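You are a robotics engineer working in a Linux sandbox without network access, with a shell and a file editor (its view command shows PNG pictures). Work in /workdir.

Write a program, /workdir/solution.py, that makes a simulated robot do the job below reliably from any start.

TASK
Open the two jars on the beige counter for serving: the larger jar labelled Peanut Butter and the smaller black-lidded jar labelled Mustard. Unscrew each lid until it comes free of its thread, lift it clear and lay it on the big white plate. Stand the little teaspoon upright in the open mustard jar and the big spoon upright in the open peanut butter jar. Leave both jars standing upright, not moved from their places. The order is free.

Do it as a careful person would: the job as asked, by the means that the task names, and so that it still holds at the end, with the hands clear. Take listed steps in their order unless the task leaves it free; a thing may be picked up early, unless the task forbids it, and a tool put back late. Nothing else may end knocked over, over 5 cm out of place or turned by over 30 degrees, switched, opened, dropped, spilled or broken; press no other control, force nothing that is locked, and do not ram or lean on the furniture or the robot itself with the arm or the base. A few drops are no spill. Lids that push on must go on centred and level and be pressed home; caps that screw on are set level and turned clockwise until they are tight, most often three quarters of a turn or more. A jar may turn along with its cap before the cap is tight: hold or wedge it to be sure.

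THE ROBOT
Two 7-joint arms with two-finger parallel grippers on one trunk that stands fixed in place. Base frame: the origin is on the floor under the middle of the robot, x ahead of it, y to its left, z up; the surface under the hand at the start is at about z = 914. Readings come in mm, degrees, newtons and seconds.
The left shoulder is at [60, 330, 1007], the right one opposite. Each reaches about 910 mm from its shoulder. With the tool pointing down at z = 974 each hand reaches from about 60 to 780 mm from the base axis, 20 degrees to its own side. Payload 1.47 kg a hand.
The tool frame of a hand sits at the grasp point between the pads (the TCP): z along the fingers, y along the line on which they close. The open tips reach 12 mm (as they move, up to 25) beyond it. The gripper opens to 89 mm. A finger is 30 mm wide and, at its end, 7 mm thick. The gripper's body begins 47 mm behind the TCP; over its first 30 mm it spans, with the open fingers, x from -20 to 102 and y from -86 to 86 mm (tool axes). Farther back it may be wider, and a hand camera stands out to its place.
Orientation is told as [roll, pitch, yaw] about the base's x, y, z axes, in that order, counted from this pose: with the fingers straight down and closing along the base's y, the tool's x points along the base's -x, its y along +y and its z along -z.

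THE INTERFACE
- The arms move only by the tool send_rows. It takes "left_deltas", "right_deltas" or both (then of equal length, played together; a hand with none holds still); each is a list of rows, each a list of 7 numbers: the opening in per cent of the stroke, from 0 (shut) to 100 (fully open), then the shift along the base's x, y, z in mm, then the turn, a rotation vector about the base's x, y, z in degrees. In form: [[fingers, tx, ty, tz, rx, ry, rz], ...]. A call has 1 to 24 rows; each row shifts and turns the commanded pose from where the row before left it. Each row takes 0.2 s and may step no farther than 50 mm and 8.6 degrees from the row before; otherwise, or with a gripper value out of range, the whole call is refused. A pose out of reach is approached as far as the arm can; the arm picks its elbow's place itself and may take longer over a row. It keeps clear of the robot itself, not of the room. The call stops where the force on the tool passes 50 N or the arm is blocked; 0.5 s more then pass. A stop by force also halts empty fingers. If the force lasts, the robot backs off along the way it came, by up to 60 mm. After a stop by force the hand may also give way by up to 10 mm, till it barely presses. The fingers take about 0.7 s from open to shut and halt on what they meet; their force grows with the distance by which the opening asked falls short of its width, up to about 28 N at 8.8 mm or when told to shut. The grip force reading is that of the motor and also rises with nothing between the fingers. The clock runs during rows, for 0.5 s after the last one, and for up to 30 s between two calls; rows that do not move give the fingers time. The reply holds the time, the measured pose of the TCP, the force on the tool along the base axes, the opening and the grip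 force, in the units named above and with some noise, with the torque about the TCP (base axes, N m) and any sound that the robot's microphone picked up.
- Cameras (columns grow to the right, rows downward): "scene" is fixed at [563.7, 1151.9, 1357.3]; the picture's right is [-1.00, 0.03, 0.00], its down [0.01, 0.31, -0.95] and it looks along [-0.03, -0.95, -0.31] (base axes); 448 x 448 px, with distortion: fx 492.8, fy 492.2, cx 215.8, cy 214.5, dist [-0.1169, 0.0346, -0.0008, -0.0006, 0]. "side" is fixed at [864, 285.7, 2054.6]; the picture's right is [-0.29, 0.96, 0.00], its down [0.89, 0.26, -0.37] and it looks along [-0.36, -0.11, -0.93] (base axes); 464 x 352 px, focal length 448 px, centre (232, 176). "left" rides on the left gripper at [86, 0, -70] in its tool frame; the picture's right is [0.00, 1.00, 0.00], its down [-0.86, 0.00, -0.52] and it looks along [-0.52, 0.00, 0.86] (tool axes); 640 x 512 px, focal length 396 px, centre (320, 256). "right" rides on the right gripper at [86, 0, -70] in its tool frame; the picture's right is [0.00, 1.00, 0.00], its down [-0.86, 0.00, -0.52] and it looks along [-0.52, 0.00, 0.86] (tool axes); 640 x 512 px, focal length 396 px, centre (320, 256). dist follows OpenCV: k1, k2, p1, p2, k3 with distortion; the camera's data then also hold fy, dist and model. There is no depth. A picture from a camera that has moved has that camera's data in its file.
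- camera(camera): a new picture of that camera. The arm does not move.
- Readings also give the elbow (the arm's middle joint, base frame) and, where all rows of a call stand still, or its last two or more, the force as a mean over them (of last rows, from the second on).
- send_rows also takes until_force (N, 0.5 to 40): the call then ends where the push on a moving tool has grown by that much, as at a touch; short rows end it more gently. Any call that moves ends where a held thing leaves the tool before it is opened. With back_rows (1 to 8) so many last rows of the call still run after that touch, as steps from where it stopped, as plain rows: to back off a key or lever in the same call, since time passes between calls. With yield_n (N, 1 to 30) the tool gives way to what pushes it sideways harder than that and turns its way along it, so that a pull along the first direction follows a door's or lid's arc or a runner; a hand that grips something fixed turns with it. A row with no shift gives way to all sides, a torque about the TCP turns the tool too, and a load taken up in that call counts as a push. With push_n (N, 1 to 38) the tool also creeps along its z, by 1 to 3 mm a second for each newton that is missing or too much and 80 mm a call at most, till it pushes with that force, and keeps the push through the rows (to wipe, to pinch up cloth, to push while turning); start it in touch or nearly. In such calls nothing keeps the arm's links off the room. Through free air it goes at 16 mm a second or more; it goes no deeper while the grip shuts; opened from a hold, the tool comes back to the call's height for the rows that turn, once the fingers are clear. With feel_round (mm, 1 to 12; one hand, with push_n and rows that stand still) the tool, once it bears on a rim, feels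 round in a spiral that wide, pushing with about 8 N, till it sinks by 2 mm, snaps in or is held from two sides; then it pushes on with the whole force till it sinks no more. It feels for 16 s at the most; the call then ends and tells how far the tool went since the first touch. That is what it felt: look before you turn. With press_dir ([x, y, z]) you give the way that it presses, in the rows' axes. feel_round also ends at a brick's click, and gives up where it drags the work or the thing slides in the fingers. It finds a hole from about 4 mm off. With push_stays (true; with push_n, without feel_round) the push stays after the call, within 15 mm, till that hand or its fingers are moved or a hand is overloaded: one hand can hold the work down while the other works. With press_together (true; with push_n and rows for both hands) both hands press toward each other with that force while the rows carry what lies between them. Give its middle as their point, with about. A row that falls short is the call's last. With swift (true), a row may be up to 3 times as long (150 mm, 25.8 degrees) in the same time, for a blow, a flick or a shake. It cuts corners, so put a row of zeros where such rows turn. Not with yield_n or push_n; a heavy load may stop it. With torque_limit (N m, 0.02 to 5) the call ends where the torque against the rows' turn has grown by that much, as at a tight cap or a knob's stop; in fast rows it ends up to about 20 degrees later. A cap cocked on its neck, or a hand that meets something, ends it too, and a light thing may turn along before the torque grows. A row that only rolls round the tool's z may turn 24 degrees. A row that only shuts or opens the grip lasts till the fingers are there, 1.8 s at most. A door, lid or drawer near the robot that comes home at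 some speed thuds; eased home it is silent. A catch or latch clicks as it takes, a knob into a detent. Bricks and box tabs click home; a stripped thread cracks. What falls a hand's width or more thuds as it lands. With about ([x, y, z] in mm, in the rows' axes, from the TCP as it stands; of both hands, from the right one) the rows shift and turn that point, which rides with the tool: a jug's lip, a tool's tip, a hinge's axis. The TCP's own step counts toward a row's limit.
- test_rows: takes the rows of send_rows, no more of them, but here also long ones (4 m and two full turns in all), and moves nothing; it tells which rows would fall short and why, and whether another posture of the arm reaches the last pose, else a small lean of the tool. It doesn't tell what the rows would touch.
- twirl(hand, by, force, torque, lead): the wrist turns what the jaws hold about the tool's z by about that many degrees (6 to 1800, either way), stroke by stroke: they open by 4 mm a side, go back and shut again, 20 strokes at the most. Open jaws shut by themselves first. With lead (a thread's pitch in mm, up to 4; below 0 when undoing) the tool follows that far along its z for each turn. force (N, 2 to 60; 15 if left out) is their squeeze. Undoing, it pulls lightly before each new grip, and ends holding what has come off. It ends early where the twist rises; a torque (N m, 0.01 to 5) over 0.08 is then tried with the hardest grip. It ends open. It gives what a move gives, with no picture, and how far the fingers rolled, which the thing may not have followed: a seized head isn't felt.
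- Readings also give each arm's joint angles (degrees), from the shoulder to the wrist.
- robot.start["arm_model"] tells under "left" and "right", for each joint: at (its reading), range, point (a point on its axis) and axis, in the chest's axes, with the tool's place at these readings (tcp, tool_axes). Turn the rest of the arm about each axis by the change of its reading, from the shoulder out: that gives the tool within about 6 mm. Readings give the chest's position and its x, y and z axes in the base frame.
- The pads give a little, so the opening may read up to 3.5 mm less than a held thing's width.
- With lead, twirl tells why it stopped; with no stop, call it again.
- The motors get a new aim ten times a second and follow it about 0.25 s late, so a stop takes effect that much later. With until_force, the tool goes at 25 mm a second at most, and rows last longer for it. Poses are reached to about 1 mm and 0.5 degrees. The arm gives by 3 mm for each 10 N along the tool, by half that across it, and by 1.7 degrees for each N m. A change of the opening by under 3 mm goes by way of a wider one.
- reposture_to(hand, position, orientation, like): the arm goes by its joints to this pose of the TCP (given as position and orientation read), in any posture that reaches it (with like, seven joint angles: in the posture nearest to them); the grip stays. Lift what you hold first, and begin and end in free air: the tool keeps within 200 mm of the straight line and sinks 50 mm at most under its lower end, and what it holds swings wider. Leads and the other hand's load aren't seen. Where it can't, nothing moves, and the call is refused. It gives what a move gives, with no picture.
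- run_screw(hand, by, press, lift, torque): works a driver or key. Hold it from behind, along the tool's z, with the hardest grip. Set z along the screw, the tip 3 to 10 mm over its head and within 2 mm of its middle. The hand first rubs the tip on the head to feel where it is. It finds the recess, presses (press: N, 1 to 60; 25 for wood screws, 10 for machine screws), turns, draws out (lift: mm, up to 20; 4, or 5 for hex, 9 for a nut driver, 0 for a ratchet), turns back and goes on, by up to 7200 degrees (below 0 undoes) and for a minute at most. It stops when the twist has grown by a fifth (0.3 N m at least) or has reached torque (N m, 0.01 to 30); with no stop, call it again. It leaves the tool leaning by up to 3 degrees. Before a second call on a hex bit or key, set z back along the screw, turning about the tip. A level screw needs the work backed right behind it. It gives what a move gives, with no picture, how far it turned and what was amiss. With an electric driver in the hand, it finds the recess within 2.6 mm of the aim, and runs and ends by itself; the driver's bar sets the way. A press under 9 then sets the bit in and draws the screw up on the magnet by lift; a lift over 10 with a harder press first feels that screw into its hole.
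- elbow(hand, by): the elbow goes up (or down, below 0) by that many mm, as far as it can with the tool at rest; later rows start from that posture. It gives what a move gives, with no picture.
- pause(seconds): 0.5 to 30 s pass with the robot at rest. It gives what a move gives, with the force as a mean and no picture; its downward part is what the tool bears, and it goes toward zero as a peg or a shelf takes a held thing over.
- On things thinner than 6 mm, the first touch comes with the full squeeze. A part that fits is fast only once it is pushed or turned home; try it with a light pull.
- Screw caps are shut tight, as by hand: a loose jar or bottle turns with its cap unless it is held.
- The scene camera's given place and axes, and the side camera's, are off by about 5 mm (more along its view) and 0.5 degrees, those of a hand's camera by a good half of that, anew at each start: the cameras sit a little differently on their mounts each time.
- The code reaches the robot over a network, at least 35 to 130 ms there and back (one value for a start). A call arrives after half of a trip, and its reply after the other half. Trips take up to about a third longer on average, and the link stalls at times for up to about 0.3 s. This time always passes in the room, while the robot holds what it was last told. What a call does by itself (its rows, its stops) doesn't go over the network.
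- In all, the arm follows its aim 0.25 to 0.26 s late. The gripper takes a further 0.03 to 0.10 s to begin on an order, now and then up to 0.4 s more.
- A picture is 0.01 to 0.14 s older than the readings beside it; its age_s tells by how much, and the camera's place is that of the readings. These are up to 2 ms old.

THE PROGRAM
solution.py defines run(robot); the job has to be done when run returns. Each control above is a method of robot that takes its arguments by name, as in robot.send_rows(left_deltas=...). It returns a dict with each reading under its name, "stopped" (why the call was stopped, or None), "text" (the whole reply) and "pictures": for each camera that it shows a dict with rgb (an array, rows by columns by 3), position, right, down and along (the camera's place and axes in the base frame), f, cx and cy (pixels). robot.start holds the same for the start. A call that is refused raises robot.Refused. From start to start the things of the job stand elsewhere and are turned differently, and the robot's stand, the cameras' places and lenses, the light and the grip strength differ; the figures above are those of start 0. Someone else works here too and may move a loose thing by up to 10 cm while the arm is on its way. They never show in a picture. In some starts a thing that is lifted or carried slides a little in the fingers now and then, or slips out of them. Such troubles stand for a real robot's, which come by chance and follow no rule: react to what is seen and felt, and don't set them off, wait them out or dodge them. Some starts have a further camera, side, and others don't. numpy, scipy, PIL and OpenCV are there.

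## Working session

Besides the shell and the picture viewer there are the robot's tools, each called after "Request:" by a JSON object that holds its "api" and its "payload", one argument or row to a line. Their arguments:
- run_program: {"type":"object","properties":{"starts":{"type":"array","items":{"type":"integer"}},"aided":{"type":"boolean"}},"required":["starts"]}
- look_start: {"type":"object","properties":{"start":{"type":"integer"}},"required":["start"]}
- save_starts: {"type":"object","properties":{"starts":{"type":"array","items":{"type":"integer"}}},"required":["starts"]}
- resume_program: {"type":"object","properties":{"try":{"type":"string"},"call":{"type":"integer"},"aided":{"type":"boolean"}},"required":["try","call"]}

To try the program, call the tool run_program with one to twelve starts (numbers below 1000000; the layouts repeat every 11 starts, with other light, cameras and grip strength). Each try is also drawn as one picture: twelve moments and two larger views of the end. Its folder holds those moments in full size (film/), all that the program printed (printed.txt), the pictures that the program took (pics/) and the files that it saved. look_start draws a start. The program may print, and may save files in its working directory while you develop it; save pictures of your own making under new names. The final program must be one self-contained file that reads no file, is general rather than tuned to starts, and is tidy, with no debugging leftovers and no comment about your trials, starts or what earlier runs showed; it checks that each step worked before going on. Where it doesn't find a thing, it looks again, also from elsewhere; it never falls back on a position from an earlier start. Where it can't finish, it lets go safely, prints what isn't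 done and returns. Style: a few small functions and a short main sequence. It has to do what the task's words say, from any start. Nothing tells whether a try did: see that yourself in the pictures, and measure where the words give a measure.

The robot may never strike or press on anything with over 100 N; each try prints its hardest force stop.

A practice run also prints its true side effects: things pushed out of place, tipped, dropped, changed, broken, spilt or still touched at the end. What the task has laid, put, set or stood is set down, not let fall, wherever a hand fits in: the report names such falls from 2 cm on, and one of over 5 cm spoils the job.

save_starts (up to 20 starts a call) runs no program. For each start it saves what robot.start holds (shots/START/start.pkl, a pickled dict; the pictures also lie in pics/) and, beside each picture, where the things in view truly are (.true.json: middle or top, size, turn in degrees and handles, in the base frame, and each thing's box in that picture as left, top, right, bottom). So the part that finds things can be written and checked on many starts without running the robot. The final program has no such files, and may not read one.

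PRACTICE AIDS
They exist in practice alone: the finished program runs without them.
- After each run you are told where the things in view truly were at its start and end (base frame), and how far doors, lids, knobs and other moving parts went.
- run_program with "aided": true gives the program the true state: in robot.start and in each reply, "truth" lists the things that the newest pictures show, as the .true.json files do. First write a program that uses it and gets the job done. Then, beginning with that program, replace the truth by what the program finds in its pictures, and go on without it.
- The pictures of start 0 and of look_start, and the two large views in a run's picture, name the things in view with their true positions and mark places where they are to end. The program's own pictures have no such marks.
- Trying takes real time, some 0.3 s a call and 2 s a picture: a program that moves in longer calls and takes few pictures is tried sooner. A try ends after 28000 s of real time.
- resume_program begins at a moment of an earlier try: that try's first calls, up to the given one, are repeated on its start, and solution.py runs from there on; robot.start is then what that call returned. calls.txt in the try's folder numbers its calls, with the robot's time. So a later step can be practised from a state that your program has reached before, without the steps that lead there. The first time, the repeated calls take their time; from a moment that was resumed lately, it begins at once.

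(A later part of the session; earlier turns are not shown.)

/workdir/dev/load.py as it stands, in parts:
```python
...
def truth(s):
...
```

```bash
cd /workdir; cat src/c_plan.py src/e_scene.py
```

```text
# ---------------------------------------------------------------- planning

TRUNK = (-100.0, 0.0, 45.0, 2000.0)
PARKED = np.array([-35.0, -25.0, 0.0, 75.0, 0.0, 100.0, -40.0])
ENOUGH_ROOM = 25.0
WRIST, WRIST_REACH = 247, 715
JOINT_WEIGHTS = (4, 4, 3, 3, 1, 1, 0.3)
RNG = np.random.default_rng(0)


@dataclass
class Plan:
    """A series of tool poses with the postures in which an arm goes through them."""
    arm: Arm
    choice: object
    poses: np.ndarray
    joints: np.ndarray
    merit: float
    partner: "Plan" = None


def merit(room, enough=ENOUGH_ROOM):
    return np.minimum(room - enough, 0) - 3 * np.maximum(0, 10 - room)


def distance_between(first, second):
    """Least distance of each of N ball sets from each of K others; fingers may near fingers."""
    (centres, radii), (others, other_radii) = first, second
    result = np.empty((len(centres), len(others)))
    for index, other in enumerate(others):
        gaps = cdist(centres.reshape(-1, 3), other).reshape(len(centres), len(radii), -1)
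        gaps -= radii[:, None] + other_radii
        gaps[:, -FINGER_BALLS:, -FINGER_BALLS:] = np.inf
        result[:, index] = gaps.min((1, 2))
    return result


def room_around(arm, joints, posts, gap, travelling=False):
    """Clearance of postures from the counter, the arm itself and posts (x, y, radius, top)."""
    centres, radii = arm.model.balls(joints, gap, arm.load if travelling else ())
    links = np.pad(arm.model.ball_links, (0, len(radii) - len(arm.model.ball_links)),
                   constant_values=6)
    posts = np.vstack([posts, TRUNK])
    moving, sizes = centres[:, links > 0], radii[links > 0]
    aside = cdist(moving[..., :2].reshape(-1, 2), posts[:, :2]).reshape(len(joints), -1, len(posts))
    aside, above = aside - posts[:, 2], moving[..., 2:] - COUNTER - posts[:, 3]
    outside = np.hypot(np.maximum(aside, 0), np.maximum(above, 0))
    room = (outside.min(2) - sizes).min(1)
    floor = moving[..., 2] - COUNTER - sizes
    room = np.minimum(room, floor[:, :None if travelling else -FINGER_BALLS].min(1) + 4)
    far, near = links >= 5, links <= 1
    own = np.linalg.norm(centres[:, far, None] - centres[:, None, near], axis=3)
    return np.minimum(room, (own - radii[far, None] - radii[near]).min((1, 2)) - 15)


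def room_to_other(arm, joints, gap):
    other = arm.other.model.balls(arm.other.joints[None], arm.other.gap, arm.other.load)
    return distance_between(arm.model.balls(joints, gap, arm.load), other)[:, 0]


def plans_for(arm, scripts, posts, gap, tries=6):
    """All ways, best first, in which an arm can go through one of the scripts.

    A script is (choice, cost, poses); the arm travels to the first of its poses.
    """
    if not scripts:
        return []
    choices, costs, poses = zip(*scripts)
    poses = np.array(poses)
    wrists = (poses @ (0, 0, -WRIST, 1))[..., :3] - arm.model.shoulder
    which = np.repeat(np.flatnonzero(np.linalg.norm(wrists, axis=2).max(1) < WRIST_REACH), tries)
    joints = arm.model.seeds(poses[which, -1], RNG)[:, None]
    room = np.full(len(which), np.inf)
    for index in reversed(range(poses.shape[1])):
        if not len(which):
            return []
        last = index == poses.shape[1] - 1
        found, good = arm.model.solve(joints[:, 0], poses[which, index], 22 if last else 6)
        good &= arm.model.strain(found) < 30
        if good.any():
            room[good] = np.minimum(room[good], room_around(arm, found[good], posts, gap))
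        good &= room > 3
        joints = found[:, None] if last else np.concatenate([found[:, None], joints], 1)
        which, joints, room = which[good], joints[good], room[good]
    cost = arm.model.strain(joints).max(1) + np.abs(joints[:, 0] - arm.joints).max(1) / 80
    cost += np.abs(np.diff(joints[..., :5], axis=1)).max((1, 2), initial=0) / 15
    merits = merit(room) - cost - np.array(costs)[which]
    return [Plan(arm, choices[which[k]], poses[which[k]], joints[k], merits[k])
            for k in np.argsort(-merits)]


def best_of(plans, count, each=1):
    """The best few plans, with only so many for each choice."""
    kept, seen = [], Counter()
    for plan in sorted(plans, key=lambda plan: -plan.merit):
        seen[plan.choice] += 1
        if seen[plan.choice] <= each:
            kept.append(plan)
    return kept[:count]


def best(plans, purpose):
    if not plans:
        raise Trouble(f"there is no way to {purpose}")
    return max(plans, key=lambda plan: plan.merit)


def way_points(arm, ends):
    """Postures to choose a path from: some near its ends, and some in between."""
    near = np.repeat(ends, 40, axis=0)
    poses = arm.model.poses(near)
    poses[:, :3, 3] += (RNG.normal((0, 0, 70), 55, (len(near), 3))
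                        - RNG.uniform(0, 120, (len(near), 1)) * poses[:, :3, 2])
    near = arm.model.solve(near, poses, 5)[0]
    lifted = arm.model.solve(ends, shift(z=70) @ arm.model.poses(ends), 5)[0]
    between = RNG.dirichlet((1, 1, 0.7), 200) @ np.vstack([lifted, PARKED])
    between += RNG.normal(0, (20, 15, 15, 15, 25, 25, 25), between.shape)
    return np.clip(np.vstack([lifted, near, between, PARKED]), *(arm.model.limits + (6, -6)).T)


def find_path(arm, goal, posts):
    """Postures that lead clear of everything to the goal, by a lazily checked road map."""
    def room(joints):
        return np.minimum(room_around(arm, joints, posts, arm.gap, travelling=True),
                          room_to_other(arm, joints, arm.gap) - 5)

    def is_clear(joints):
        needed = (spare + cdist(joints, ends, w=JOINT_WEIGHTS) / 10).min(1)
        return room(joints) >= np.minimum(needed, ENOUGH_ROOM)

    ends = np.array([arm.joints, goal])
    spare = room(ends) - 3
    nodes = way_points(arm, ends)
    nodes = np.vstack([ends, nodes[is_clear(nodes)]])
    lengths = cdist(nodes, nodes, w=JOINT_WEIGHTS) + 15
    checked = set()
    for _ in range(500):
        distance, before = dijkstra(lengths, indices=0, return_predecessors=True)
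        if not np.isfinite(distance[1]):
            break
        route = [1]
        while route[0] != 0:
            route.insert(0, before[route[0]])
        for a, b in set(itertools.pairwise(route)) - checked:
            if not is_clear(np.linspace(nodes[a], nodes[b], int(lengths[a, b] / 4))).all():
                lengths[a, b] = lengths[b, a] = 0
                break
            checked.add((a, b))
        else:
            return nodes[route]
    return None


def swing_through(arm, start, end):
    """Go along a straight line of the joints, in pieces on which the tool hardly strays."""
    way = np.linspace(start, end, 9)
    places = arm.model.poses(way)[:, :3, 3]
    strays = np.linalg.norm(places - np.linspace(places[0], places[-1], 9), axis=1).max()
    if strays > 120 or places[:, 2].min() < places[[0, -1], 2].min() - 25:
        swing_through(arm, start, way[4])
        swing_through(arm, way[4], end)
        return
    try:
        arm.swing(end)
    except arm.robot.Refused:
        arm.glide(*arm.model.poses(way[1:]), speed=150)


def travel(arm, goal, posts):
    """Bring an arm to a posture; return whether there was a free way."""
    if np.abs(goal - arm.joints).max() < 1:
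        return True
    path = find_path(arm, goal, posts)
    if path is None:
        return False
    for start, end in itertools.pairwise(path):
        swing_through(arm, start, end)
    return True


# ---------------------------------------------------------------- the scene

CAMERA = shift(86, 0, -70) @ turn("y", -31.2)
SURVEY = ((620, 420), (620, -420), (660, 130), (660, -130))


class Scene:
    """The arms and what is known of the things on the counter."""

    def __init__(self, robot):
        readings = dict(robot.start)
        self.arms = left, right = Arm(robot, "left", readings), Arm(robot, "right", readings)
        left.other, right.other = right, left
        self.places = {}
        self.standing = set()

    def place(self, thing):
        if thing not in self.places:
            raise Trouble(f"the {thing.name} is not to be seen")
        return self.places[thing]

    def hand_with(self, thing):
        return next((arm for arm in self.arms if arm.hold and arm.hold.thing == thing), None)

    def is_shut(self, jar):
        return jar.lid in self.places and self.places[jar.lid].height > PLATE.height

    def on_plate(self, lid):
        return (lid in self.places and PLATE in self.places
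                and self.places[lid].distance(self.places[PLATE]) + lid.radius < WELL_RADIUS + 12)

    def posts(self, *but):
        """Upright cylinders (x, y, radius, top) around all things but the named ones."""
        posts = []
        for thing, place in self.places.items():
            if thing in but:
                continue
            if isinstance(thing, Spoon):
                posts += [(x, y, radius, place.height + 16)
                          for x, y, _, radius in move_balls(place.frame, thing.balls())]
            else:
                out = thing.spoon.length + 8 - thing.height if thing in self.standing else 0
                posts.append((*place[:2], thing.radius + out / 3, place.height + thing.height + out))
        return np.reshape(posts, (-1, 4))

    def room_for(self, thing, place, *but):
        """How far a thing would be from its nearest neighbour if it were put at a place."""
        balls, posts = move_balls(place.frame, thing.balls()), self.posts(thing, *but)
        return (cdist(balls[:, :2], posts[:, :2]) - posts[:, 2] - balls[:, 3:]).min(initial=np.inf)

    def park(self, arm):
        if not travel(arm, PARKED, self.posts()):
            travel(arm.other, PARKED, self.posts())
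            if not travel(arm, PARKED, self.posts()):
                raise Trouble(f"the {arm.side} arm cannot get out of the way")

    def go_to(self, plan, make_room=True):
        """Bring an arm to the start of its plan, after the other has got out of the way."""
        arm = plan.arm
        in_the_way = make_room and room_to_other(arm, plan.joints, OPEN).min() < 60
        if in_the_way or not travel(arm, plan.joints[0], self.posts()):
            if make_room:
                self.park(arm.other)
            if not travel(arm, plan.joints[0], self.posts()):
                raise Trouble(f"there is no free way for the {arm.side} arm")

    def views(self, arm, point, options):
        """Plans that aim a hand camera at a point; options maps (azimuth, slant, distance) to a cost."""
        scripts = [(option, cost, [shift(*point) @ aim(option[0], 90 - option[1])
                                   @ shift(z=-option[2]) @ np.linalg.inv(CAMERA)])
                   for option, cost in options.items()]
        return plans_for(arm, scripts, self.posts(), OPEN)

    def look_down(self, spot, distance):
        arm = min(self.arms, key=lambda arm: math.dist(arm.model.shoulder[:2], spot))
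        options = {(azimuth, slant, distance): abs(azimuth) / 10 + slant / 3
                   for azimuth in (-20, 0, 20) for slant in (0, 15, 30)}
        self.go_to(best(self.views(arm, (*spot, COUNTER), options), "look"))
        return take_picture(arm)

    def survey(self):
        """Look over the whole counter and find everything anew."""
        pictures = [self.look_down(spot, 480) for spot in SURVEY]
        self.places = find_all(pictures, [arm.hold.thing for arm in self.arms if arm.hold])

    def confirm(self, picture, thing):
        """Measure a thing's place once more; it has to be about where it was taken to be."""
        place = find_near(picture, thing, self.places[thing])
        if place is None or place.distance(self.places[thing]) > 15:
            raise Trouble(f"the {thing.name} is not where it was taken to be")
        self.places[thing] = place
        return place
```

```bash
cd /workdir; cat src/f_skills.py src/g_main.py
```

```text
# ---------------------------------------------------------------- picking and placing

HOVER = 90
AZIMUTHS = range(0, 360, 15)


def from_above(pose):
    return [shift(z=HOVER) @ pose, shift(z=HOVER / 3) @ pose, pose]


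def plans_at(arm, hold, places, posts):
    """Plans that take or put a thing from above; places maps each place to its cost."""
    scripts = [(place, cost, from_above(place.frame @ hold.grip)) for place, cost in places.items()]
    return plans_for(arm, scripts, posts, hold.width + 15)


def free_places(scene, thing, headings):
    """Places on the middle of the counter with room for a thing; the cost grows to the sides."""
    spots = [Place(x, y) for x in range(500, 701, 65) for y in range(-480, 481, 60)]
    places = [spot._replace(heading=heading) for spot in spots for heading in headings]
    return {place: abs(place.y) / 40 for place in places if scene.room_for(thing, place) > 30}


def feel_to(arm, pose, beyond=0, slack=4):
    """Go gently to a pose, or down beyond it till the tool touches; it has to end near it."""
    arm.follow([shift(z=-beyond) @ pose], speed=20, until_force=3)
    if np.linalg.norm(arm.pose[:3, 3] - pose[:3, 3]) > slack:
        raise Trouble(f"the {arm.side} hand met something on its way")


def close_on(arm, thing, width):
    if abs(arm.grip(0) - width) > 4:
        raise Trouble(f"the {arm.side} hand has no proper hold of the {thing.name}")


def let_go(arm, *away):
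    """Open the fingers a little, draw the hand back and open them fully."""
    arm.grip(arm.gap + 14)
    arm.hold = None
    arm.follow(away, speed=80)
    arm.grip(OPEN)


def pick_up(scene, plan, hold):
    """Take a thing that lies on the counter or the plate."""
    arm, thing = plan.arm, hold.thing
    scene.go_to(plan)
    scene.places[thing] = plan.choice
    above, near, grip = from_above(scene.confirm(take_picture(arm), thing).frame @ hold.grip)
    try:
        arm.grip(hold.width + 18)
        arm.glide(above, near)
        arm.settle(near)
        feel_to(arm, grip, beyond=4 if isinstance(thing, Spoon) else 0)
        close_on(arm, thing, hold.width)
    except Trouble:
        let_go(arm, above)
        raise
    arm.hold = hold
    del scene.places[thing]
    arm.glide(above, speed=70)


def put_down(scene, arm, place):
    """Lower what the hand holds till it rests, let go of it and see that it lies there."""
    thing = arm.hold.thing
    above, near, grip = from_above(place.frame @ arm.hold.grip)
    try:
        arm.glide(near)
        feel_to(arm, grip, beyond=15, slack=12)
    except Trouble:
        arm.follow([above])
        raise
    let_go(arm, above)
    scene.places[thing] = place
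    scene.confirm(take_picture(arm), thing)


def set_aside(scene, arm):
    """Put what a hand holds down on a free part of the counter."""
    places = free_places(scene, arm.hold.thing, AZIMUTHS[::3])
    plan = best(plans_at(arm, arm.hold, places, scene.posts()), f"put the {arm.hold.thing.name} down")
    scene.go_to(plan)
    put_down(scene, arm, plan.choice)


# ---------------------------------------------------------------- the lids

STROKE = 60
RISE_PER_STROKE = 0.7
LID_PITCHES = (90, 75, 105, 60, 120, 45, 35)


def lid_hold(lid, pitch):
    """Pinch of a lid's rim with the lowest corner of the fingers just above its underside."""
    slope = math.cos(math.radians(pitch))
    inward = min(15, 3 / max(abs(slope), 0.01))
    tips = shift(math.copysign(15 - inward, slope), 0, -tip_reach(2 * lid.radius))
    return Hold(lid, shift(z=1.5 + inward * abs(slope)) @ aim(0, pitch) @ tips, 2 * lid.radius)


def plans_to_plate(scene, arm, hold):
    """Plans that lay a lid in the plate's well, to one side so that the other has room too."""
    plate, lid = scene.place(PLATE), hold.thing
    inward = math.degrees(math.atan2(arm.model.shoulder[1] - plate.y, -plate.x))
    spots = {plate.moved(WELL_RADIUS - lid.radius - 6, inward + angle): abs(abs(angle) - 65) / 5
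             for angle in (0, -35, 35, -65, 65, -90, 90, -125, 125, 180)}
    places = {spot._replace(height=WELL_FLOOR, heading=heading): cost
              for spot, cost in spots.items() if scene.room_for(lid, spot, PLATE) > 8
              for heading in AZIMUTHS[::2]}
    return plans_at(arm, hold, places, scene.posts(PLATE, lid))


def laying_costs(scene, arm, lid):
    """For each pitch of the hand on a lid, how awkward it then is to get it on the plate."""
    return {pitch: abs(pitch - 90) / 4 - max(
        (plan.merit for plan in plans_to_plate(scene, arm, lid_hold(lid, pitch))), default=-70)
        for pitch in LID_PITCHES}


def holding(jar, place, azimuth, pitch):
    """Poses that bring the open hand round a jar from the side."""
    grip = shift(place.x, place.y, COUNTER + 0.55 * jar.height) @ aim(azimuth, pitch) @ shift(z=-5)
    return [shift(z=50) @ grip @ shift(z=-75), grip @ shift(z=-75), grip @ shift(z=-38), grip]


def turning(jar, place, azimuth, pitch):
    """The pose above a lid, then those of one stroke."""
    grip = lid_hold(jar.lid, pitch).grip
    stroke = [place._replace(heading=azimuth + angle).frame @ grip
              for angle in np.linspace(-STROKE / 2, STROKE / 2, 5)]
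    return [shift(z=HOVER) @ stroke[2], *stroke]


def plan_unscrewing(scene, jar):
    """The best plan for turning a lid; its partner is the other arm's for holding the jar."""
    place, posts = scene.place(jar.lid), scene.posts(jar, jar.lid)
    holds = [((azimuth, pitch), pitch / 2, holding(jar, place, azimuth, pitch))
             for azimuth in AZIMUTHS for pitch in (10, 16, 24)]
    plans = []
    for arm in scene.arms:
        turns = [((azimuth, pitch), cost, turning(jar, place, azimuth, pitch))
                 for pitch, cost in laying_costs(scene, arm, jar.lid).items() for azimuth in AZIMUTHS]
        turners = best_of(plans_for(arm, turns, posts, OPEN), 90)
        holders = best_of(plans_for(arm.other, holds, posts, OPEN, 12), 50, each=2)
        if not turners or not holders:
            continue
        room = np.min([distance_between(
            arm.model.balls(np.array([plan.joints[a] for plan in turners]), OPEN),
            arm.other.model.balls(np.array([plan.joints[b] for plan in holders]), OPEN))
            for a, b in ((0, 0), (0, 3), (1, 3), (3, 3), (5, 3))], axis=0)
        plans += [replace(turners[a], partner=holders[b],
                          merit=turners[a].merit + holders[b].merit + merit(room[a, b], 16))
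                  for a, b in np.argwhere(room > 5)]
    return best(plans, f"unscrew the {jar.lid.name}")


def turn_till_free(arm, lid, stroke):
    """Turn a lid anticlockwise, stroke by stroke, till it follows a light pull."""
    for count in range(15):
        rises = RISE_PER_STROKE * np.minimum(np.linspace(count, count + 1, len(stroke)), 6)
        poses = [shift(z=rise) @ pose for rise, pose in zip(rises, stroke)]
        if count:
            arm.grip(arm.gap + 14)
            arm.glide(*poses[::-1], spin=40)
        close_on(arm, lid, 2 * lid.radius)
        arm.glide(*poses[1:], spin=30 if count else 15)
        if not arm.follow([shift(z=7) @ poses[-1]], speed=8, until_force=3.5):
            return
        arm.follow([poses[-1]])
    raise Trouble(f"the {lid.name} does not come free")


def unscrew(scene, jar):
    """Hold a jar with one hand while the other unscrews its lid and lifts it clear."""
    plan = plan_unscrewing(scene, jar)
    turner, holder = plan.arm, plan.partner.arm
    scene.go_to(plan.partner)
    scene.go_to(plan, make_room=False)
    place = scene.confirm(take_picture(turner), jar.lid)
    raised, before, _, around = holding(jar, place, *plan.partner.choice)
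    holder.glide(before)
    try:
        feel_to(holder, around)
        close_on(holder, jar, 2 * jar.radius)
        place = scene.confirm(take_picture(turner), jar.lid)
        above, *stroke = turning(jar, place, *plan.choice)
        try:
            turner.glide(above, shift(z=25) @ stroke[0])
            feel_to(turner, stroke[0])
            turn_till_free(turner, jar.lid, stroke)
            feel_to(turner, shift(z=22) @ stroke[-1])
        except Trouble:
            let_go(turner, shift(z=30) @ turner.commanded, above)
            raise
        turner.hold = lid_hold(jar.lid, plan.choice[1])
        scene.places[jar] = Place(*scene.places.pop(jar.lid)[:2])
        turner.glide(above)
    finally:
        holder.grip(OPEN)
        holder.follow([before, raised])


def take_lid(scene, lid):
    """Pick up a lid that lies on the counter, in a way that suits laying it on the plate."""
    place = scene.place(lid)
    posts = scene.posts(lid, PLATE) if place.height else scene.posts(lid)
    options = [(plan, lid_hold(lid, pitch)) for arm in scene.arms
               for pitch, cost in laying_costs(scene, arm, lid).items()
               for plan in plans_at(arm, lid_hold(lid, pitch), {
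                   place._replace(heading=heading): cost for heading in AZIMUTHS}, posts)[:1]]
    plan = best([plan for plan, _ in options], f"take the {lid.name}")
    pick_up(scene, plan, next(hold for option, hold in options if option is plan))


def lay_lid(scene, arm):
    """Lay the held lid on the plate, or aside where this grip does not reach that far."""
    plans = plans_to_plate(scene, arm, arm.hold)
    if not plans:
        set_aside(scene, arm)
        return
    scene.go_to(plans[0])
    before = scene.place(PLATE)
    now, spot = scene.confirm(take_picture(arm), PLATE), plans[0].choice
    put_down(scene, arm, spot._replace(x=spot.x + now.x - before.x, y=spot.y + now.y - before.y))


def work_on_lid(scene, jar):
    """Take the next step toward the lid lying on the plate."""
    if arm := scene.hand_with(jar.lid):
        lay_lid(scene, arm)
    elif scene.is_shut(jar):
        unscrew(scene, jar)
    else:
        take_lid(scene, jar.lid)


# ---------------------------------------------------------------- the spoons

def handle_hold(jar):
    """Pinch of a spoon's handle that leaves enough of it free to reach the jar's floor."""
    middle = jar.spoon.length / 2 - (jar.height - JAR_FLOOR) - 6 - 15
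    return Hold(jar.spoon, shift(middle, 0, tip_reach(18)) @ aim(180, 90), jar.spoon.length / 18)


def neck_hold(spoon, side, pitch, roll):
    """Pinch of a spoon's neck, which stands high enough for a leaning hand."""
    grip = turn("x", roll) @ aim(side, pitch) @ shift(z=-tip_reach(18))
    corners = np.array([(x, y, tip_reach(18)) for x in (-15, 15) for y in (-10, 10)])
    return Hold(spoon, shift(z=-apply(grip, corners)[:, 2].min()) @ grip, 5.5)


def standing(jar, place, azimuth, grip):
    """Poses that lower a spoon into a jar, leaning a little away from the hand, and leave it."""
    length = jar.spoon.length
    from_tip = aim(180, 90).T @ shift(-length / 2, 0, -0.045 * length) @ grip
    stages = ((0, jar.height + 50, 0), (0, jar.height + 10, 0), (0, jar.height - length / 3, 0),
              (jar.radius / 6, JAR_FLOOR + 8, 3), (jar.radius / 6, JAR_FLOOR, 3))
    poses = [shift(*place.moved(aside, azimuth)[:2], COUNTER + height) @ aim(azimuth, lean) @ from_tip
             for aside, height, lean in stages]
    return [*poses, shift(z=20) @ poses[-1] @ shift(z=-80)]


def plans_to_jar(scene, jar, arm):
    scripts = [(azimuth, 0, standing(jar, scene.place(jar), azimuth, handle_hold(jar).grip))
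               for azimuth in AZIMUTHS]
    return plans_for(arm, scripts, scene.posts(jar, jar.spoon), 25, 12)


def shift_spoon(scene, jar, arms):
    """Move a spoon to a free place where one of the arms can take it by its handle."""
    spoon, place, posts = jar.spoon, scene.place(jar.spoon), scene.posts(jar.spoon)
    places = free_places(scene, spoon, place.heading + np.array([0, -45, 45]))
    places = {new: new.distance(place) / 30 + abs(new.heading - place.heading) / 30 for new in places}
    goals = best_of([plan for arm in arms for plan in plans_at(arm, handle_hold(jar), places, posts)], 12)
    goals = {goal.choice: -goal.merit for goal in goals}
    leans = list(itertools.product((0, 180), range(45, 136, 15), range(-30, 31, 10)))
    scripts = [(lean, abs(lean[1] - 90) / 8 + abs(lean[2]) / 4,
                from_above(place.frame @ neck_hold(spoon, *lean).grip)) for lean in leans]
    plans = [replace(take, partner=put, merit=take.merit + put.merit)
             for arm in scene.arms for take in best_of(plans_for(arm, scripts, posts, 20), 5)
             for put in plans_at(arm, neck_hold(spoon, *take.choice), goals, posts)[:1]]
    plan = best(plans, f"reach the {spoon.name}")
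    pick_up(scene, replace(plan, choice=place), neck_hold(spoon, *plan.choice))
    scene.go_to(plan.partner)
    put_down(scene, plan.arm, plan.partner.choice)


def take_spoon(scene, jar):
    arms = [arm for arm in scene.arms if plans_to_jar(scene, jar, arm)]
    hold, here = handle_hold(jar), {scene.place(jar.spoon): 0}
    plans = [plan for arm in arms for _ in range(3)
             for plan in plans_at(arm, hold, here, scene.posts(jar.spoon)) if plan.merit > -35]
    if plans:
        pick_up(scene, best(plans, "take it"), hold)
    else:
        shift_spoon(scene, jar, arms)


def watch_spoon(scene, jar, plan):
    """A picture, by the free hand, of a jar and the spoon that hangs above it."""
    eye, point = plan.arm.other, (*scene.place(jar)[:2], COUNTER + jar.height + 25)
    options = {(plan.choice + 180 + side * angle, slant, distance):
               abs(angle - 75) / 10 + abs(slant - 45) / 8 + distance / 30
               for side in (-1, 1) for angle in range(30, 136, 15) for slant in (35, 50, 65)
               for distance in (290, 380, 480)}
    views = best_of(scene.views(eye, point, options), 100, each=2)
    insertion = plan.arm.model.balls(plan.joints, OPEN, plan.arm.load)
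    views = [view for view in views
             if distance_between(eye.model.balls(view.joints, OPEN), insertion).min() > 40]
    scene.go_to(best(views, f"look at the {jar.name}"), make_room=False)
    return take_picture(eye)


def stand_spoon(scene, jar, arm):
    """Stand the held spoon, bowl down, on the floor of its jar."""
    plan = best(plans_to_jar(scene, jar, arm), f"reach the {jar.name}")
    scene.go_to(plan)
    picture = watch_spoon(scene, jar, plan)
    place, grip = scene.confirm(picture, jar), find_grip(picture, arm)
    above, mouth, inside, low, floor, away = standing(jar, place, plan.choice, grip)
    try:
        arm.glide(above, mouth, speed=50)
        arm.settle(mouth)
        feel_to(arm, inside)
        feel_to(arm, low)
        feel_to(arm, floor, beyond=10, slack=8)
    except Trouble:
        arm.follow([inside, above] if arm.pose[2, 3] < inside[2, 3] else [above], speed=30)
        raise
    arm.grip(arm.gap + 6)
    let_go(arm, away)
    if not is_standing(take_picture(arm), jar, place):
        raise Trouble(f"the {jar.spoon.name} does not stand in the {jar.name}")
    scene.standing.add(jar)


def work_on_spoon(scene, jar):
    """Take the next step toward the spoon standing in its jar."""
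    arm = scene.hand_with(jar.spoon)
    if not arm:
        take_spoon(scene, jar)
    elif np.allclose(arm.hold.grip, handle_hold(jar).grip):
        stand_spoon(scene, jar, arm)
    else:
        set_aside(scene, arm)


# ---------------------------------------------------------------- the job

def recover(scene):
    """Find out what the hands still hold, open the empty ones and look everything over."""
    for arm in scene.arms:
        if arm.hold and abs(arm.grip(0) - arm.hold.width) > 4:
            arm.hold = None
        if not arm.hold:
            arm.grip(OPEN)
    scene.survey()


def pursue(scene, work, jar, is_done):
    """Work on a part of the job till it is done or there has been too much trouble."""
    troubles, in_doubt = 0, not scene.places
    for _ in range(14):
        try:
            if in_doubt:
                recover(scene)
                in_doubt = False
            if is_done() or troubles > 4:
                break
            work(scene, jar)
        except Trouble as trouble:
            print(f"Trouble: {trouble}.")
            troubles, in_doubt = troubles + 1, True
    for arm in scene.arms:
        if arm.hold:
            set_aside(scene, arm)


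def run(robot):
    scene = Scene(robot)
    for jar in (PEANUT, MUSTARD):
        pursue(scene, work_on_lid, jar, lambda: scene.on_plate(jar.lid))
    for jar in (MUSTARD, PEANUT):
        pursue(scene, work_on_spoon, jar, lambda: jar in scene.standing or scene.is_shut(jar))
    for arm in scene.arms:
        scene.park(arm)
```

```bash
cd /workdir; cat dev/build.sh dev/aided.py dev/trace.py dev/fake.py dev/load.py dev/mont.py; head -c 600 dev/st0.py
```

```text
#!/bin/bash
# build.sh UPTO_LETTER [extra files...]  -> solution.py
u=$1; shift
out=/workdir/solution.py; : > $out
for f in /workdir/src/*.py; do b=$(basename $f); [[ ! "${b:0:1}" > "$u" ]] && cat $f >> $out; done
for f in "$@"; do cat $f >> $out; done
python -m py_compile $out
# ---- practice only: the true state stands in for the pictures
import pickle
LOG=[]
def truth_places(truth):
    out={}
    for t in truth:
        n=t['name']; c=t['centre']
        if n=='lid':
            jar=MUSTARD if max(t['size'])<60 else PEANUT
            h=c[2]-COUNTER-jar.lid.height/2
            if h<130: out[jar.lid]=Place(c[0],c[1],jar.lid_seat if h>40 else 6 if h>3 else 0)
        elif n in('spoon','teaspoon'):
            if t['tilt']<45 and c[2]<COUNTER+40: out[(PEANUT if n=='spoon' else MUSTARD).spoon]=Place(c[0],c[1],0,t['yaw'])
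        else:
            k={'dinner plate':PLATE,'salt shaker':SHAKER,MUSTARD.name:MUSTARD,PEANUT.name:PEANUT}.get(n)
            if k: out[k]=Place(*c[:2])
    return out
def take_picture(arm):
    import inspect
    arm.rest()
    o=arm.robot.camera(camera=arm.side); p=dict(o['pictures'][arm.side]); p['truth']=o['truth']
    p['by']=[f.function for f in inspect.stack()[1:4]]; p['side']=arm.side
    p['readings']={k:v for k,v in arm.readings.items() if k.startswith(('left_','right_','time'))}
    p['holds']={a.side:a.hold and (a.hold.thing.name,a.hold.grip,a.hold.width) for a in(arm,arm.other)}
    q=dict(p); q['png']=cv2.imencode('.png',q.pop('rgb'))[1]; LOG.append(q)
    pickle.dump({'model':{k:arm.robot.start[k] for k in('arm_model','chest position')},'log':LOG},open('log.pkl','wb'))
    return p
def find_all(pictures,held):
    out={}
    for p in pictures: out.update(truth_places(p['truth']))
    return {k:v for k,v in out.items() if k not in held}
def find_near(picture,thing,place):
    p=truth_places(picture['truth']).get(thing)
    return p and (p if isinstance(thing,Spoon) else p._replace(heading=place.heading))
def spoon_truth(picture,spoon): return [t for t in picture['truth'] if t['name']==('spoon' if spoon.length>150 else 'teaspoon')]
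def find_grip(picture,arm):
    sp=arm.hold.thing; grip=arm.hold.grip
    for t in spoon_truth(picture,sp): print('   in hand off',(apply(np.linalg.inv(arm.pose),np.array([t['centre']]))[0]-apply(np.linalg.inv(grip),np.array([[0,0,.05*sp.length]]))[0]).round(1),'tilt',t['tilt'])
    return grip
def is_standing(picture,jar,place):
    t=spoon_truth(picture,jar.spoon); print('   stands',[(x['centre'],x['tilt']) for x in t])
    return bool(t) and t[0]['tilt']>55
# ---- practice only: tracing
import time, os
def _short(v):
    if isinstance(v,Plan): return f'<{v.arm.side} {np.round(v.choice).tolist()} merit {v.merit:.1f}>'+(_short(v.partner) if v.partner else '')
    if isinstance(v,(Round,Spoon)): return v.name
    if isinstance(v,Hold): return 'hold '+v.thing.name
    if isinstance(v,Place): return str(np.round(v).tolist())
    if isinstance(v,Arm): return v.side
    if isinstance(v,str): return v
    if isinstance(v,(tuple,list)) and v and isinstance(v[0],Plan): return ' '.join(map(_short,v[:2]))
    return ''
_RD={}
def _wrap(name):
    f=globals()[name]
    def g(*a,**k):
        t=time.process_time()
        try: r=f(*a,**k)
        except Exception as e:
            print(f"[{_RD['r']['time']:.0f}] {name} {' '.join(map(_short,a))} !! {e!r}",flush=True); raise
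        arm=[x for x in a if isinstance(x,Arm)]
        print(f"[{_RD['r']['time']:.0f}] {name} {' '.join(filter(None,map(_short,a)))} -> {_short(r)} cpu {time.process_time()-t:.1f}",(f"z {arm[0].pose[2,3]:.1f} gap {arm[0].gap}" if arm else ''),flush=True); return r
    globals()[name]=g
for _n in 'plan_unscrewing unscrew take_lid lay_lid shift_spoon stand_spoon pick_up put_down set_aside recover'.split(): _wrap(_n)
_send=Arm.send
def _send2(self,rows,**k):
    s=_send(self,rows,**k)
    if s and 'as much as was asked' not in s: print('   STOP',self.side,s,self.reading('position'))
    elif s: print('   touch',self.side,self.reading('position'))
    if abs(sum(r[6] for r in rows))>40 and self.opening==0: print('   stroke M',self.reading('moment'),'F',self.reading('wrist_force'),'gap',self.gap,[(t['name'][:4],t['yaw'],t['centre']) for t in self.readings.get('truth',[]) if t['name'][:3] in('lid','mus','pea') and math.dist(t['centre'][:2],self.pose[:2,3])<40])
    return s
Arm.send=_send2
_swing=Arm.swing
def _swing2(self,q):
    try: _swing(self,q)
    except self.robot.Refused as e: print('   REFUSED',self.side,self.joints.round(),q.round(),e); raise
    if np.abs(self.joints-q).max()>16: print('   swing off',self.side,q.round(),(self.joints-q).round())
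Arm.swing=_swing2
_init=Scene.__init__
def _init2(self,robot):
    if 'arm_model' not in robot.start: robot.start.update(ST0)
    _init(self,robot); _RD['r']=self.arms[0].readings
Scene.__init__=_init2
"""kinematic stand-in for the robot, to test the planning on many layouts"""
import sys,time,math,io,contextlib; sys.path.insert(0,'/workdir/dev')
from load import *
S=load('g'); import numpy as np
from scipy.spatial.transform import Rotation as Rot
exec(open('/workdir/dev/aided.py').read(),S.__dict__)
exec(open('/workdir/dev/trace.py').read(),S.__dict__)
class Fake:
    class Refused(Exception): pass
    def __init__(s,st,places):
        s.start=st; s.K={h:S.Kinematics(st,h) for h in('left','right')}; s.q={h:np.array(st[h+'_joint angles']) for h in s.K}
        s.cmd={h:s.K[h].poses(s.q[h][None])[0] for h in s.K}; s.gap={h:89. for h in s.K}; s.t=0; s.worst=99; s.lim=99; s.calls=0; s.places=places
    def out(s):
        s.calls+=1; d={'stopped':None,'time':s.t}
        for h in s.K:
            P=s.K[h].poses(s.q[h][None])[0]
            d.update({h+'_position':P[:3,3],h+'_orientation':Rot.from_matrix(P[:3,:3]@S.TOOL_DOWN).as_euler('xyz',degrees=True),h+'_joint angles':s.q[h],h+'_finger_gap':s.gap[h],h+'_mean force':[0,0,0],h+'_moment':[0,0,0],h+'_wrist_force':[0,0,0]})
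        return d
    def check(s):
        d=S.distance_between(*[s.K[h].balls(s.q[h][None],s.gap[h]) for h in s.K])[0,0]; 
        if d<s.worst:
            import inspect; s.worst=d; s.where=[f'{f.function}:{f.lineno}' for f in inspect.stack()[2:9] if 'sol_mod' in f.filename][1:] if d<5 else ''
        for h in s.K: s.lim=min(s.lim,np.minimum(s.q[h]-s.K[h].limits[:,0],s.K[h].limits[:,1]-s.q[h]).min())
    def send_rows(s,left_deltas=None,right_deltas=None,**k):
        h='left' if left_deltas else 'right'
        for r in left_deltas or right_deltas:
            assert np.linalg.norm(r[1:4])<=50 and np.linalg.norm(r[4:])<=8.6 and 0<=r[0]<=100,r
            c=s.cmd[h].copy(); c[:3,3]+=r[1:4]; c[:3,:3]=Rot.from_rotvec(r[4:],degrees=True).as_matrix()@c[:3,:3]; s.cmd[h]=c
            s.q[h]=s.K[h].solve(s.q[h][None],c[None],3)[0][0]; s.t+=.2
            if r[0]>0: s.gap[h]=r[0]*.89
            s.check()
        s.t+=.6; return s.out()
    def reposture_to(s,hand,position,orientation,like):
        q0=s.q[hand]; s.t+=.6+np.abs(like-q0).max()/50
        for f in np.linspace(0,1,12): s.q[hand]=q0+(np.array(like)-q0)*f; s.check()
        s.cmd[hand]=s.K[hand].poses(s.q[hand][None])[0]; return s.out()
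    def pause(s,seconds): s.t+=seconds; return s.out()
def close_on(arm,thing,width): arm.opening=0; arm.robot.gap[arm.side]=width; arm.grip(0)
S.close_on=close_on
_feel=S.feel_to
S.feel_to=lambda arm,pose,beyond=0,slack=4:_feel(arm,pose,0,slack)
def ttf(arm,lid,stroke):
    for i in range(5):
        if i: arm.grip(arm.gap+14); arm.glide(*stroke[::-1],spin=40)
        close_on(arm,lid,2*lid.radius); arm.glide(*stroke[1:],spin=30)
S.turn_till_free=ttf
S.take_picture=lambda arm:arm
S.find_near=lambda p,t,place:place
S.find_grip=lambda p,arm:arm.hold.grip
S.is_standing=lambda *a:True
SC=[]
_i=S.Scene.__init__
def ini(self,r): _i(self,r); SC.append(self)
S.Scene.__init__=ini
S.find_all=lambda pics,held: dict(SC[-1].places) or dict(pics[0].robot.places)
SHK={0:(682,-200),4:(850,-35)}
def layout(seed):
    s=seed%11; th=truth(s)
    if s+11<20: th.update({k:v for k,v in truth(s+11).items() if k not in th})
    P=S.truth_places(th.values())
    if s in SHK: P[S.SHAKER]=S.Place(*SHK[s])
    if seed>=11:
        rng=np.random.default_rng(seed); sc=S.Scene.__new__(S.Scene); sc.places=P; sc.standing=set()
        for k in rng.permutation(5)[:3]:
            t=[S.MUSTARD,S.PEANUT,S.PLATE,S.MUSTARD.spoon,S.PEANUT.spoon][k]
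            for _ in range(30):
                n=P[t].moved(rng.uniform(30,100),rng.uniform(0,360),rng.uniform(-180,180) if k>2 else 0)
                if sc.room_for(t,n,getattr(t,'lid',None))>35 and 330<n.x<900:
                    P[t]=n
                    if k<2: P[t.lid]=n._replace(height=t.lid_seat)
                    break
    return pickle.load(open(f'/workdir/shots/{seed%20}/start.pkl','rb')),P
if __name__=='__main__':
    import warnings; warnings.simplefilter('ignore')
    verbose='-v' in sys.argv
    for seed in [int(a) for a in sys.argv[1:] if a!='-v']:
        st,P=layout(seed); r=Fake(st,P); buf=io.StringIO(); t=time.process_time()
        with contextlib.redirect_stdout(buf):
            try: S.run(r)
            except S.Trouble as e: print('Trouble FINAL',e)
        sc=SC[-1]; txt=buf.getvalue()
        print('seed',seed,'lids',[sc.on_plate(j.lid) for j in S.JARS],'spoons',len(sc.standing),'time %.0f calls %d cpu %.0f armroom %.0f limit %.0f'%(r.t,r.calls,time.process_time()-t,r.worst,r.lim),r.where,'aside',txt.count('set_aside'),'shift',txt.count('shift_spoon'),dict(S.Counter(l[9:] for l in txt.splitlines() if l.startswith('Trouble'))),flush=True)
        if verbose: print({k.name:np.round(v).tolist() for k,v in P.items()}); print('\n'.join(l for l in txt.splitlines() if 'stroke' not in l))
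import glob,sys,pickle,json,types
def load(upto='z'):
    src=''.join(open(f).read() for f in sorted(glob.glob('/workdir/src/*.py')) if f.split('/')[-1][0]<=upto)
    open('/tmp/sol_mod.py','w').write(src)
    sys.path.insert(0,'/tmp')
    import sol_mod
    return sol_mod
def truth(s):
    th={}
    for f in glob.glob(f'/workdir/shots/{s}/pics/*.true.json'):
        for t in json.load(open(f))['things']:
            n=t['name']
            if n=='lid': n='black lid' if t['size'][0]<60 else 'orange lid'
            th[n]=t
    return th
import sys,cv2,numpy as np,os
out=sys.argv[1]; cols=int(sys.argv[2]); h=int(sys.argv[3]); fs=sys.argv[4:]
ims=[]
for f in fs:
    im=cv2.imread(f); im=cv2.resize(im,(int(im.shape[1]*h/im.shape[0]),h),interpolation=cv2.INTER_CUBIC if h>im.shape[0] else cv2.INTER_AREA)
    cv2.putText(im,os.path.basename(f)[:-4] if len(set(os.path.dirname(x) for x in fs))==1 else f.split('/')[1]+' '+os.path.basename(f)[:-4],(3,14),0,.5,(0,255,0),1); ims.append(im)
rows=[np.hstack(ims[i:i+cols]) for i in range(0,len(ims),cols)]
w=max(r.shape[1] for r in rows)
cv2.imwrite(out,np.vstack([np.pad(r,((0,0),(0,w-r.shape[1]),(0,0))) for r in rows]))
ST0={'arm_model': {'left': {'at': [54.41, -23.51, -9.83, 79.68, -4.68, 123.44, -137.21], 'range': [[-175.0, 175.0], [-116.0, 118.0], [-175.0, 175.0], [-3.0, 181.0], [-175.0, 175.0], [-95.0, 178.0], [-175.0, 175.0]], 'point': [[60.0, 330.0, 0.0], [60.0, 330.0, 0.0], [-8.0, 425.1, 268.7], [26.9, 391.7, 289.3], [209.7, 231.1, 542.5], [209.7, 231.1, 542.5], [265.4, 179.5, 445.5]], 'axis': [[0.0, 0.0, -1.0], [0.8132, 0.582, 0.0], [0.2322, -0.3244, -0.917], [0.7101, 0.7008, -0.0681], [-0.6123, 0.5669, -0.5511], [0.6794, 0.7338, 0.0], [0.0, 0.0, 1.0]], 'slides': [False, False, False, False, False, Fa
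```

```bash
cd /workdir; ls start0/pics shots/0/pics runs/016_start0 runs/016_start0/* | head -120; python dev/mont.py /tmp/m.png 2 512 start0/pics/000_scene.png start0/pics/000_side.png start0/pics/000_left.png start0/pics/000_right.png; python - <<'E'
import sys; sys.path.insert(0,'dev')
from load import *
for s in range(11):
    th=truth(s)
    if s+11<20: th.update({k:v for k,v in truth(s+11).items() if k not in th})
    print(s,{k[:9]:([round(x) for x in v['centre'][:2]]+([round(v['yaw'])] if 'spoon' in k else [])) for k,v in th.items() if 'lid' not in k})
E
```

```text
runs/016_start0/calls.txt
runs/016_start0/film.png
runs/016_start0/log.pkl
runs/016_start0/printed.txt
runs/016_start0/solution.py

runs/016_start0:
calls.txt
film
film.png
log.pkl
pics
printed.txt
solution.py

runs/016_start0/film:
00_0s.png
01_6s.png
02_23s.png
03_28s.png
04_43s.png
05_51s.png
06_65s.png
07_71s.png
08_83s.png
09_89s.png
10_101s.png
11_102s.png

runs/016_start0/pics:
000_left.json
000_left.png
000_right.json
000_right.png
000_scene.json
000_scene.png
000_side.json
000_side.png
003_left.json
003_left.png
007_left.json
007_left.png
011_right.json
011_right.png
014_right.json
014_right.png
023_left.json
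023_left.png
029_left.json
029_left.png

shots/0/pics:
000_left.json
000_left.png
000_left.true.json
000_right.json
000_right.png
000_right.true.json
000_scene.json
000_scene.png
000_scene.true.json
000_side.json
000_side.png
000_side.true.json

start0/pics:
000_left.json
000_left.png
000_right.json
000_right.png
000_scene.json
000_scene.png
000_side.json
000_side.png
0 {'peanut bu': [521, 149], 'dinner pl': [736, 91], 'mustard j': [407, -148], 'teaspoon': [487, -46, 21], 'spoon': [629, 481, 67]}
1 {'peanut bu': [651, 298], 'dinner pl': [689, 30], 'mustard j': [423, -221], 'teaspoon': [565, -275, 46], 'spoon': [801, 497, -90]}
2 {'peanut bu': [351, -162], 'dinner pl': [751, 63], 'mustard j': [392, -295], 'teaspoon': [630, -485, 171], 'spoon': [536, 195, 104]}
3 {'peanut bu': [547, 302], 'dinner pl': [797, 179], 'mustard j': [642, -176], 'teaspoon': [419, -318, 35], 'spoon': [517, 549, 10]}
4 {'peanut bu': [564, 266], 'dinner pl': [879, 240], 'mustard j': [533, 101], 'teaspoon': [573, -97, 12], 'spoon': [521, 456, -90]}
5 {'peanut bu': [531, 279], 'dinner pl': [629, 58], 'mustard j': [455, -295], 'teaspoon': [618, -211, 37], 'spoon': [772, 266, -168]}
6 {'peanut bu': [511, 193], 'dinner pl': [728, 90], 'mustard j': [452, -124], 'teaspoon': [708, -306, 76], 'spoon': [555, 311, -18]}
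7 {'peanut bu': [399, 120], 'dinner pl': [759, 125], 'mustard j': [385, -58], 'teaspoon': [572, -247, -25], 'spoon': [788, 434, 14]}
8 {'peanut bu': [601, -205], 'dinner pl': [681, 91], 'mustard j': [473, -172], 'teaspoon': [446, -499, 150], 'spoon': [611, 340, -25]}
9 {'peanut bu': [377, 4], 'dinner pl': [822, 30], 'mustard j': [585, -318], 'teaspoon': [685, -426, 16], 'spoon': [522, 292, -129]}
10 {'peanut bu': [486, 204], 'dinner pl': [807, -20], 'mustard j': [367, -151], 'teaspoon': [732, -381, 168], 'spoon': [640, 327, 54]}
```

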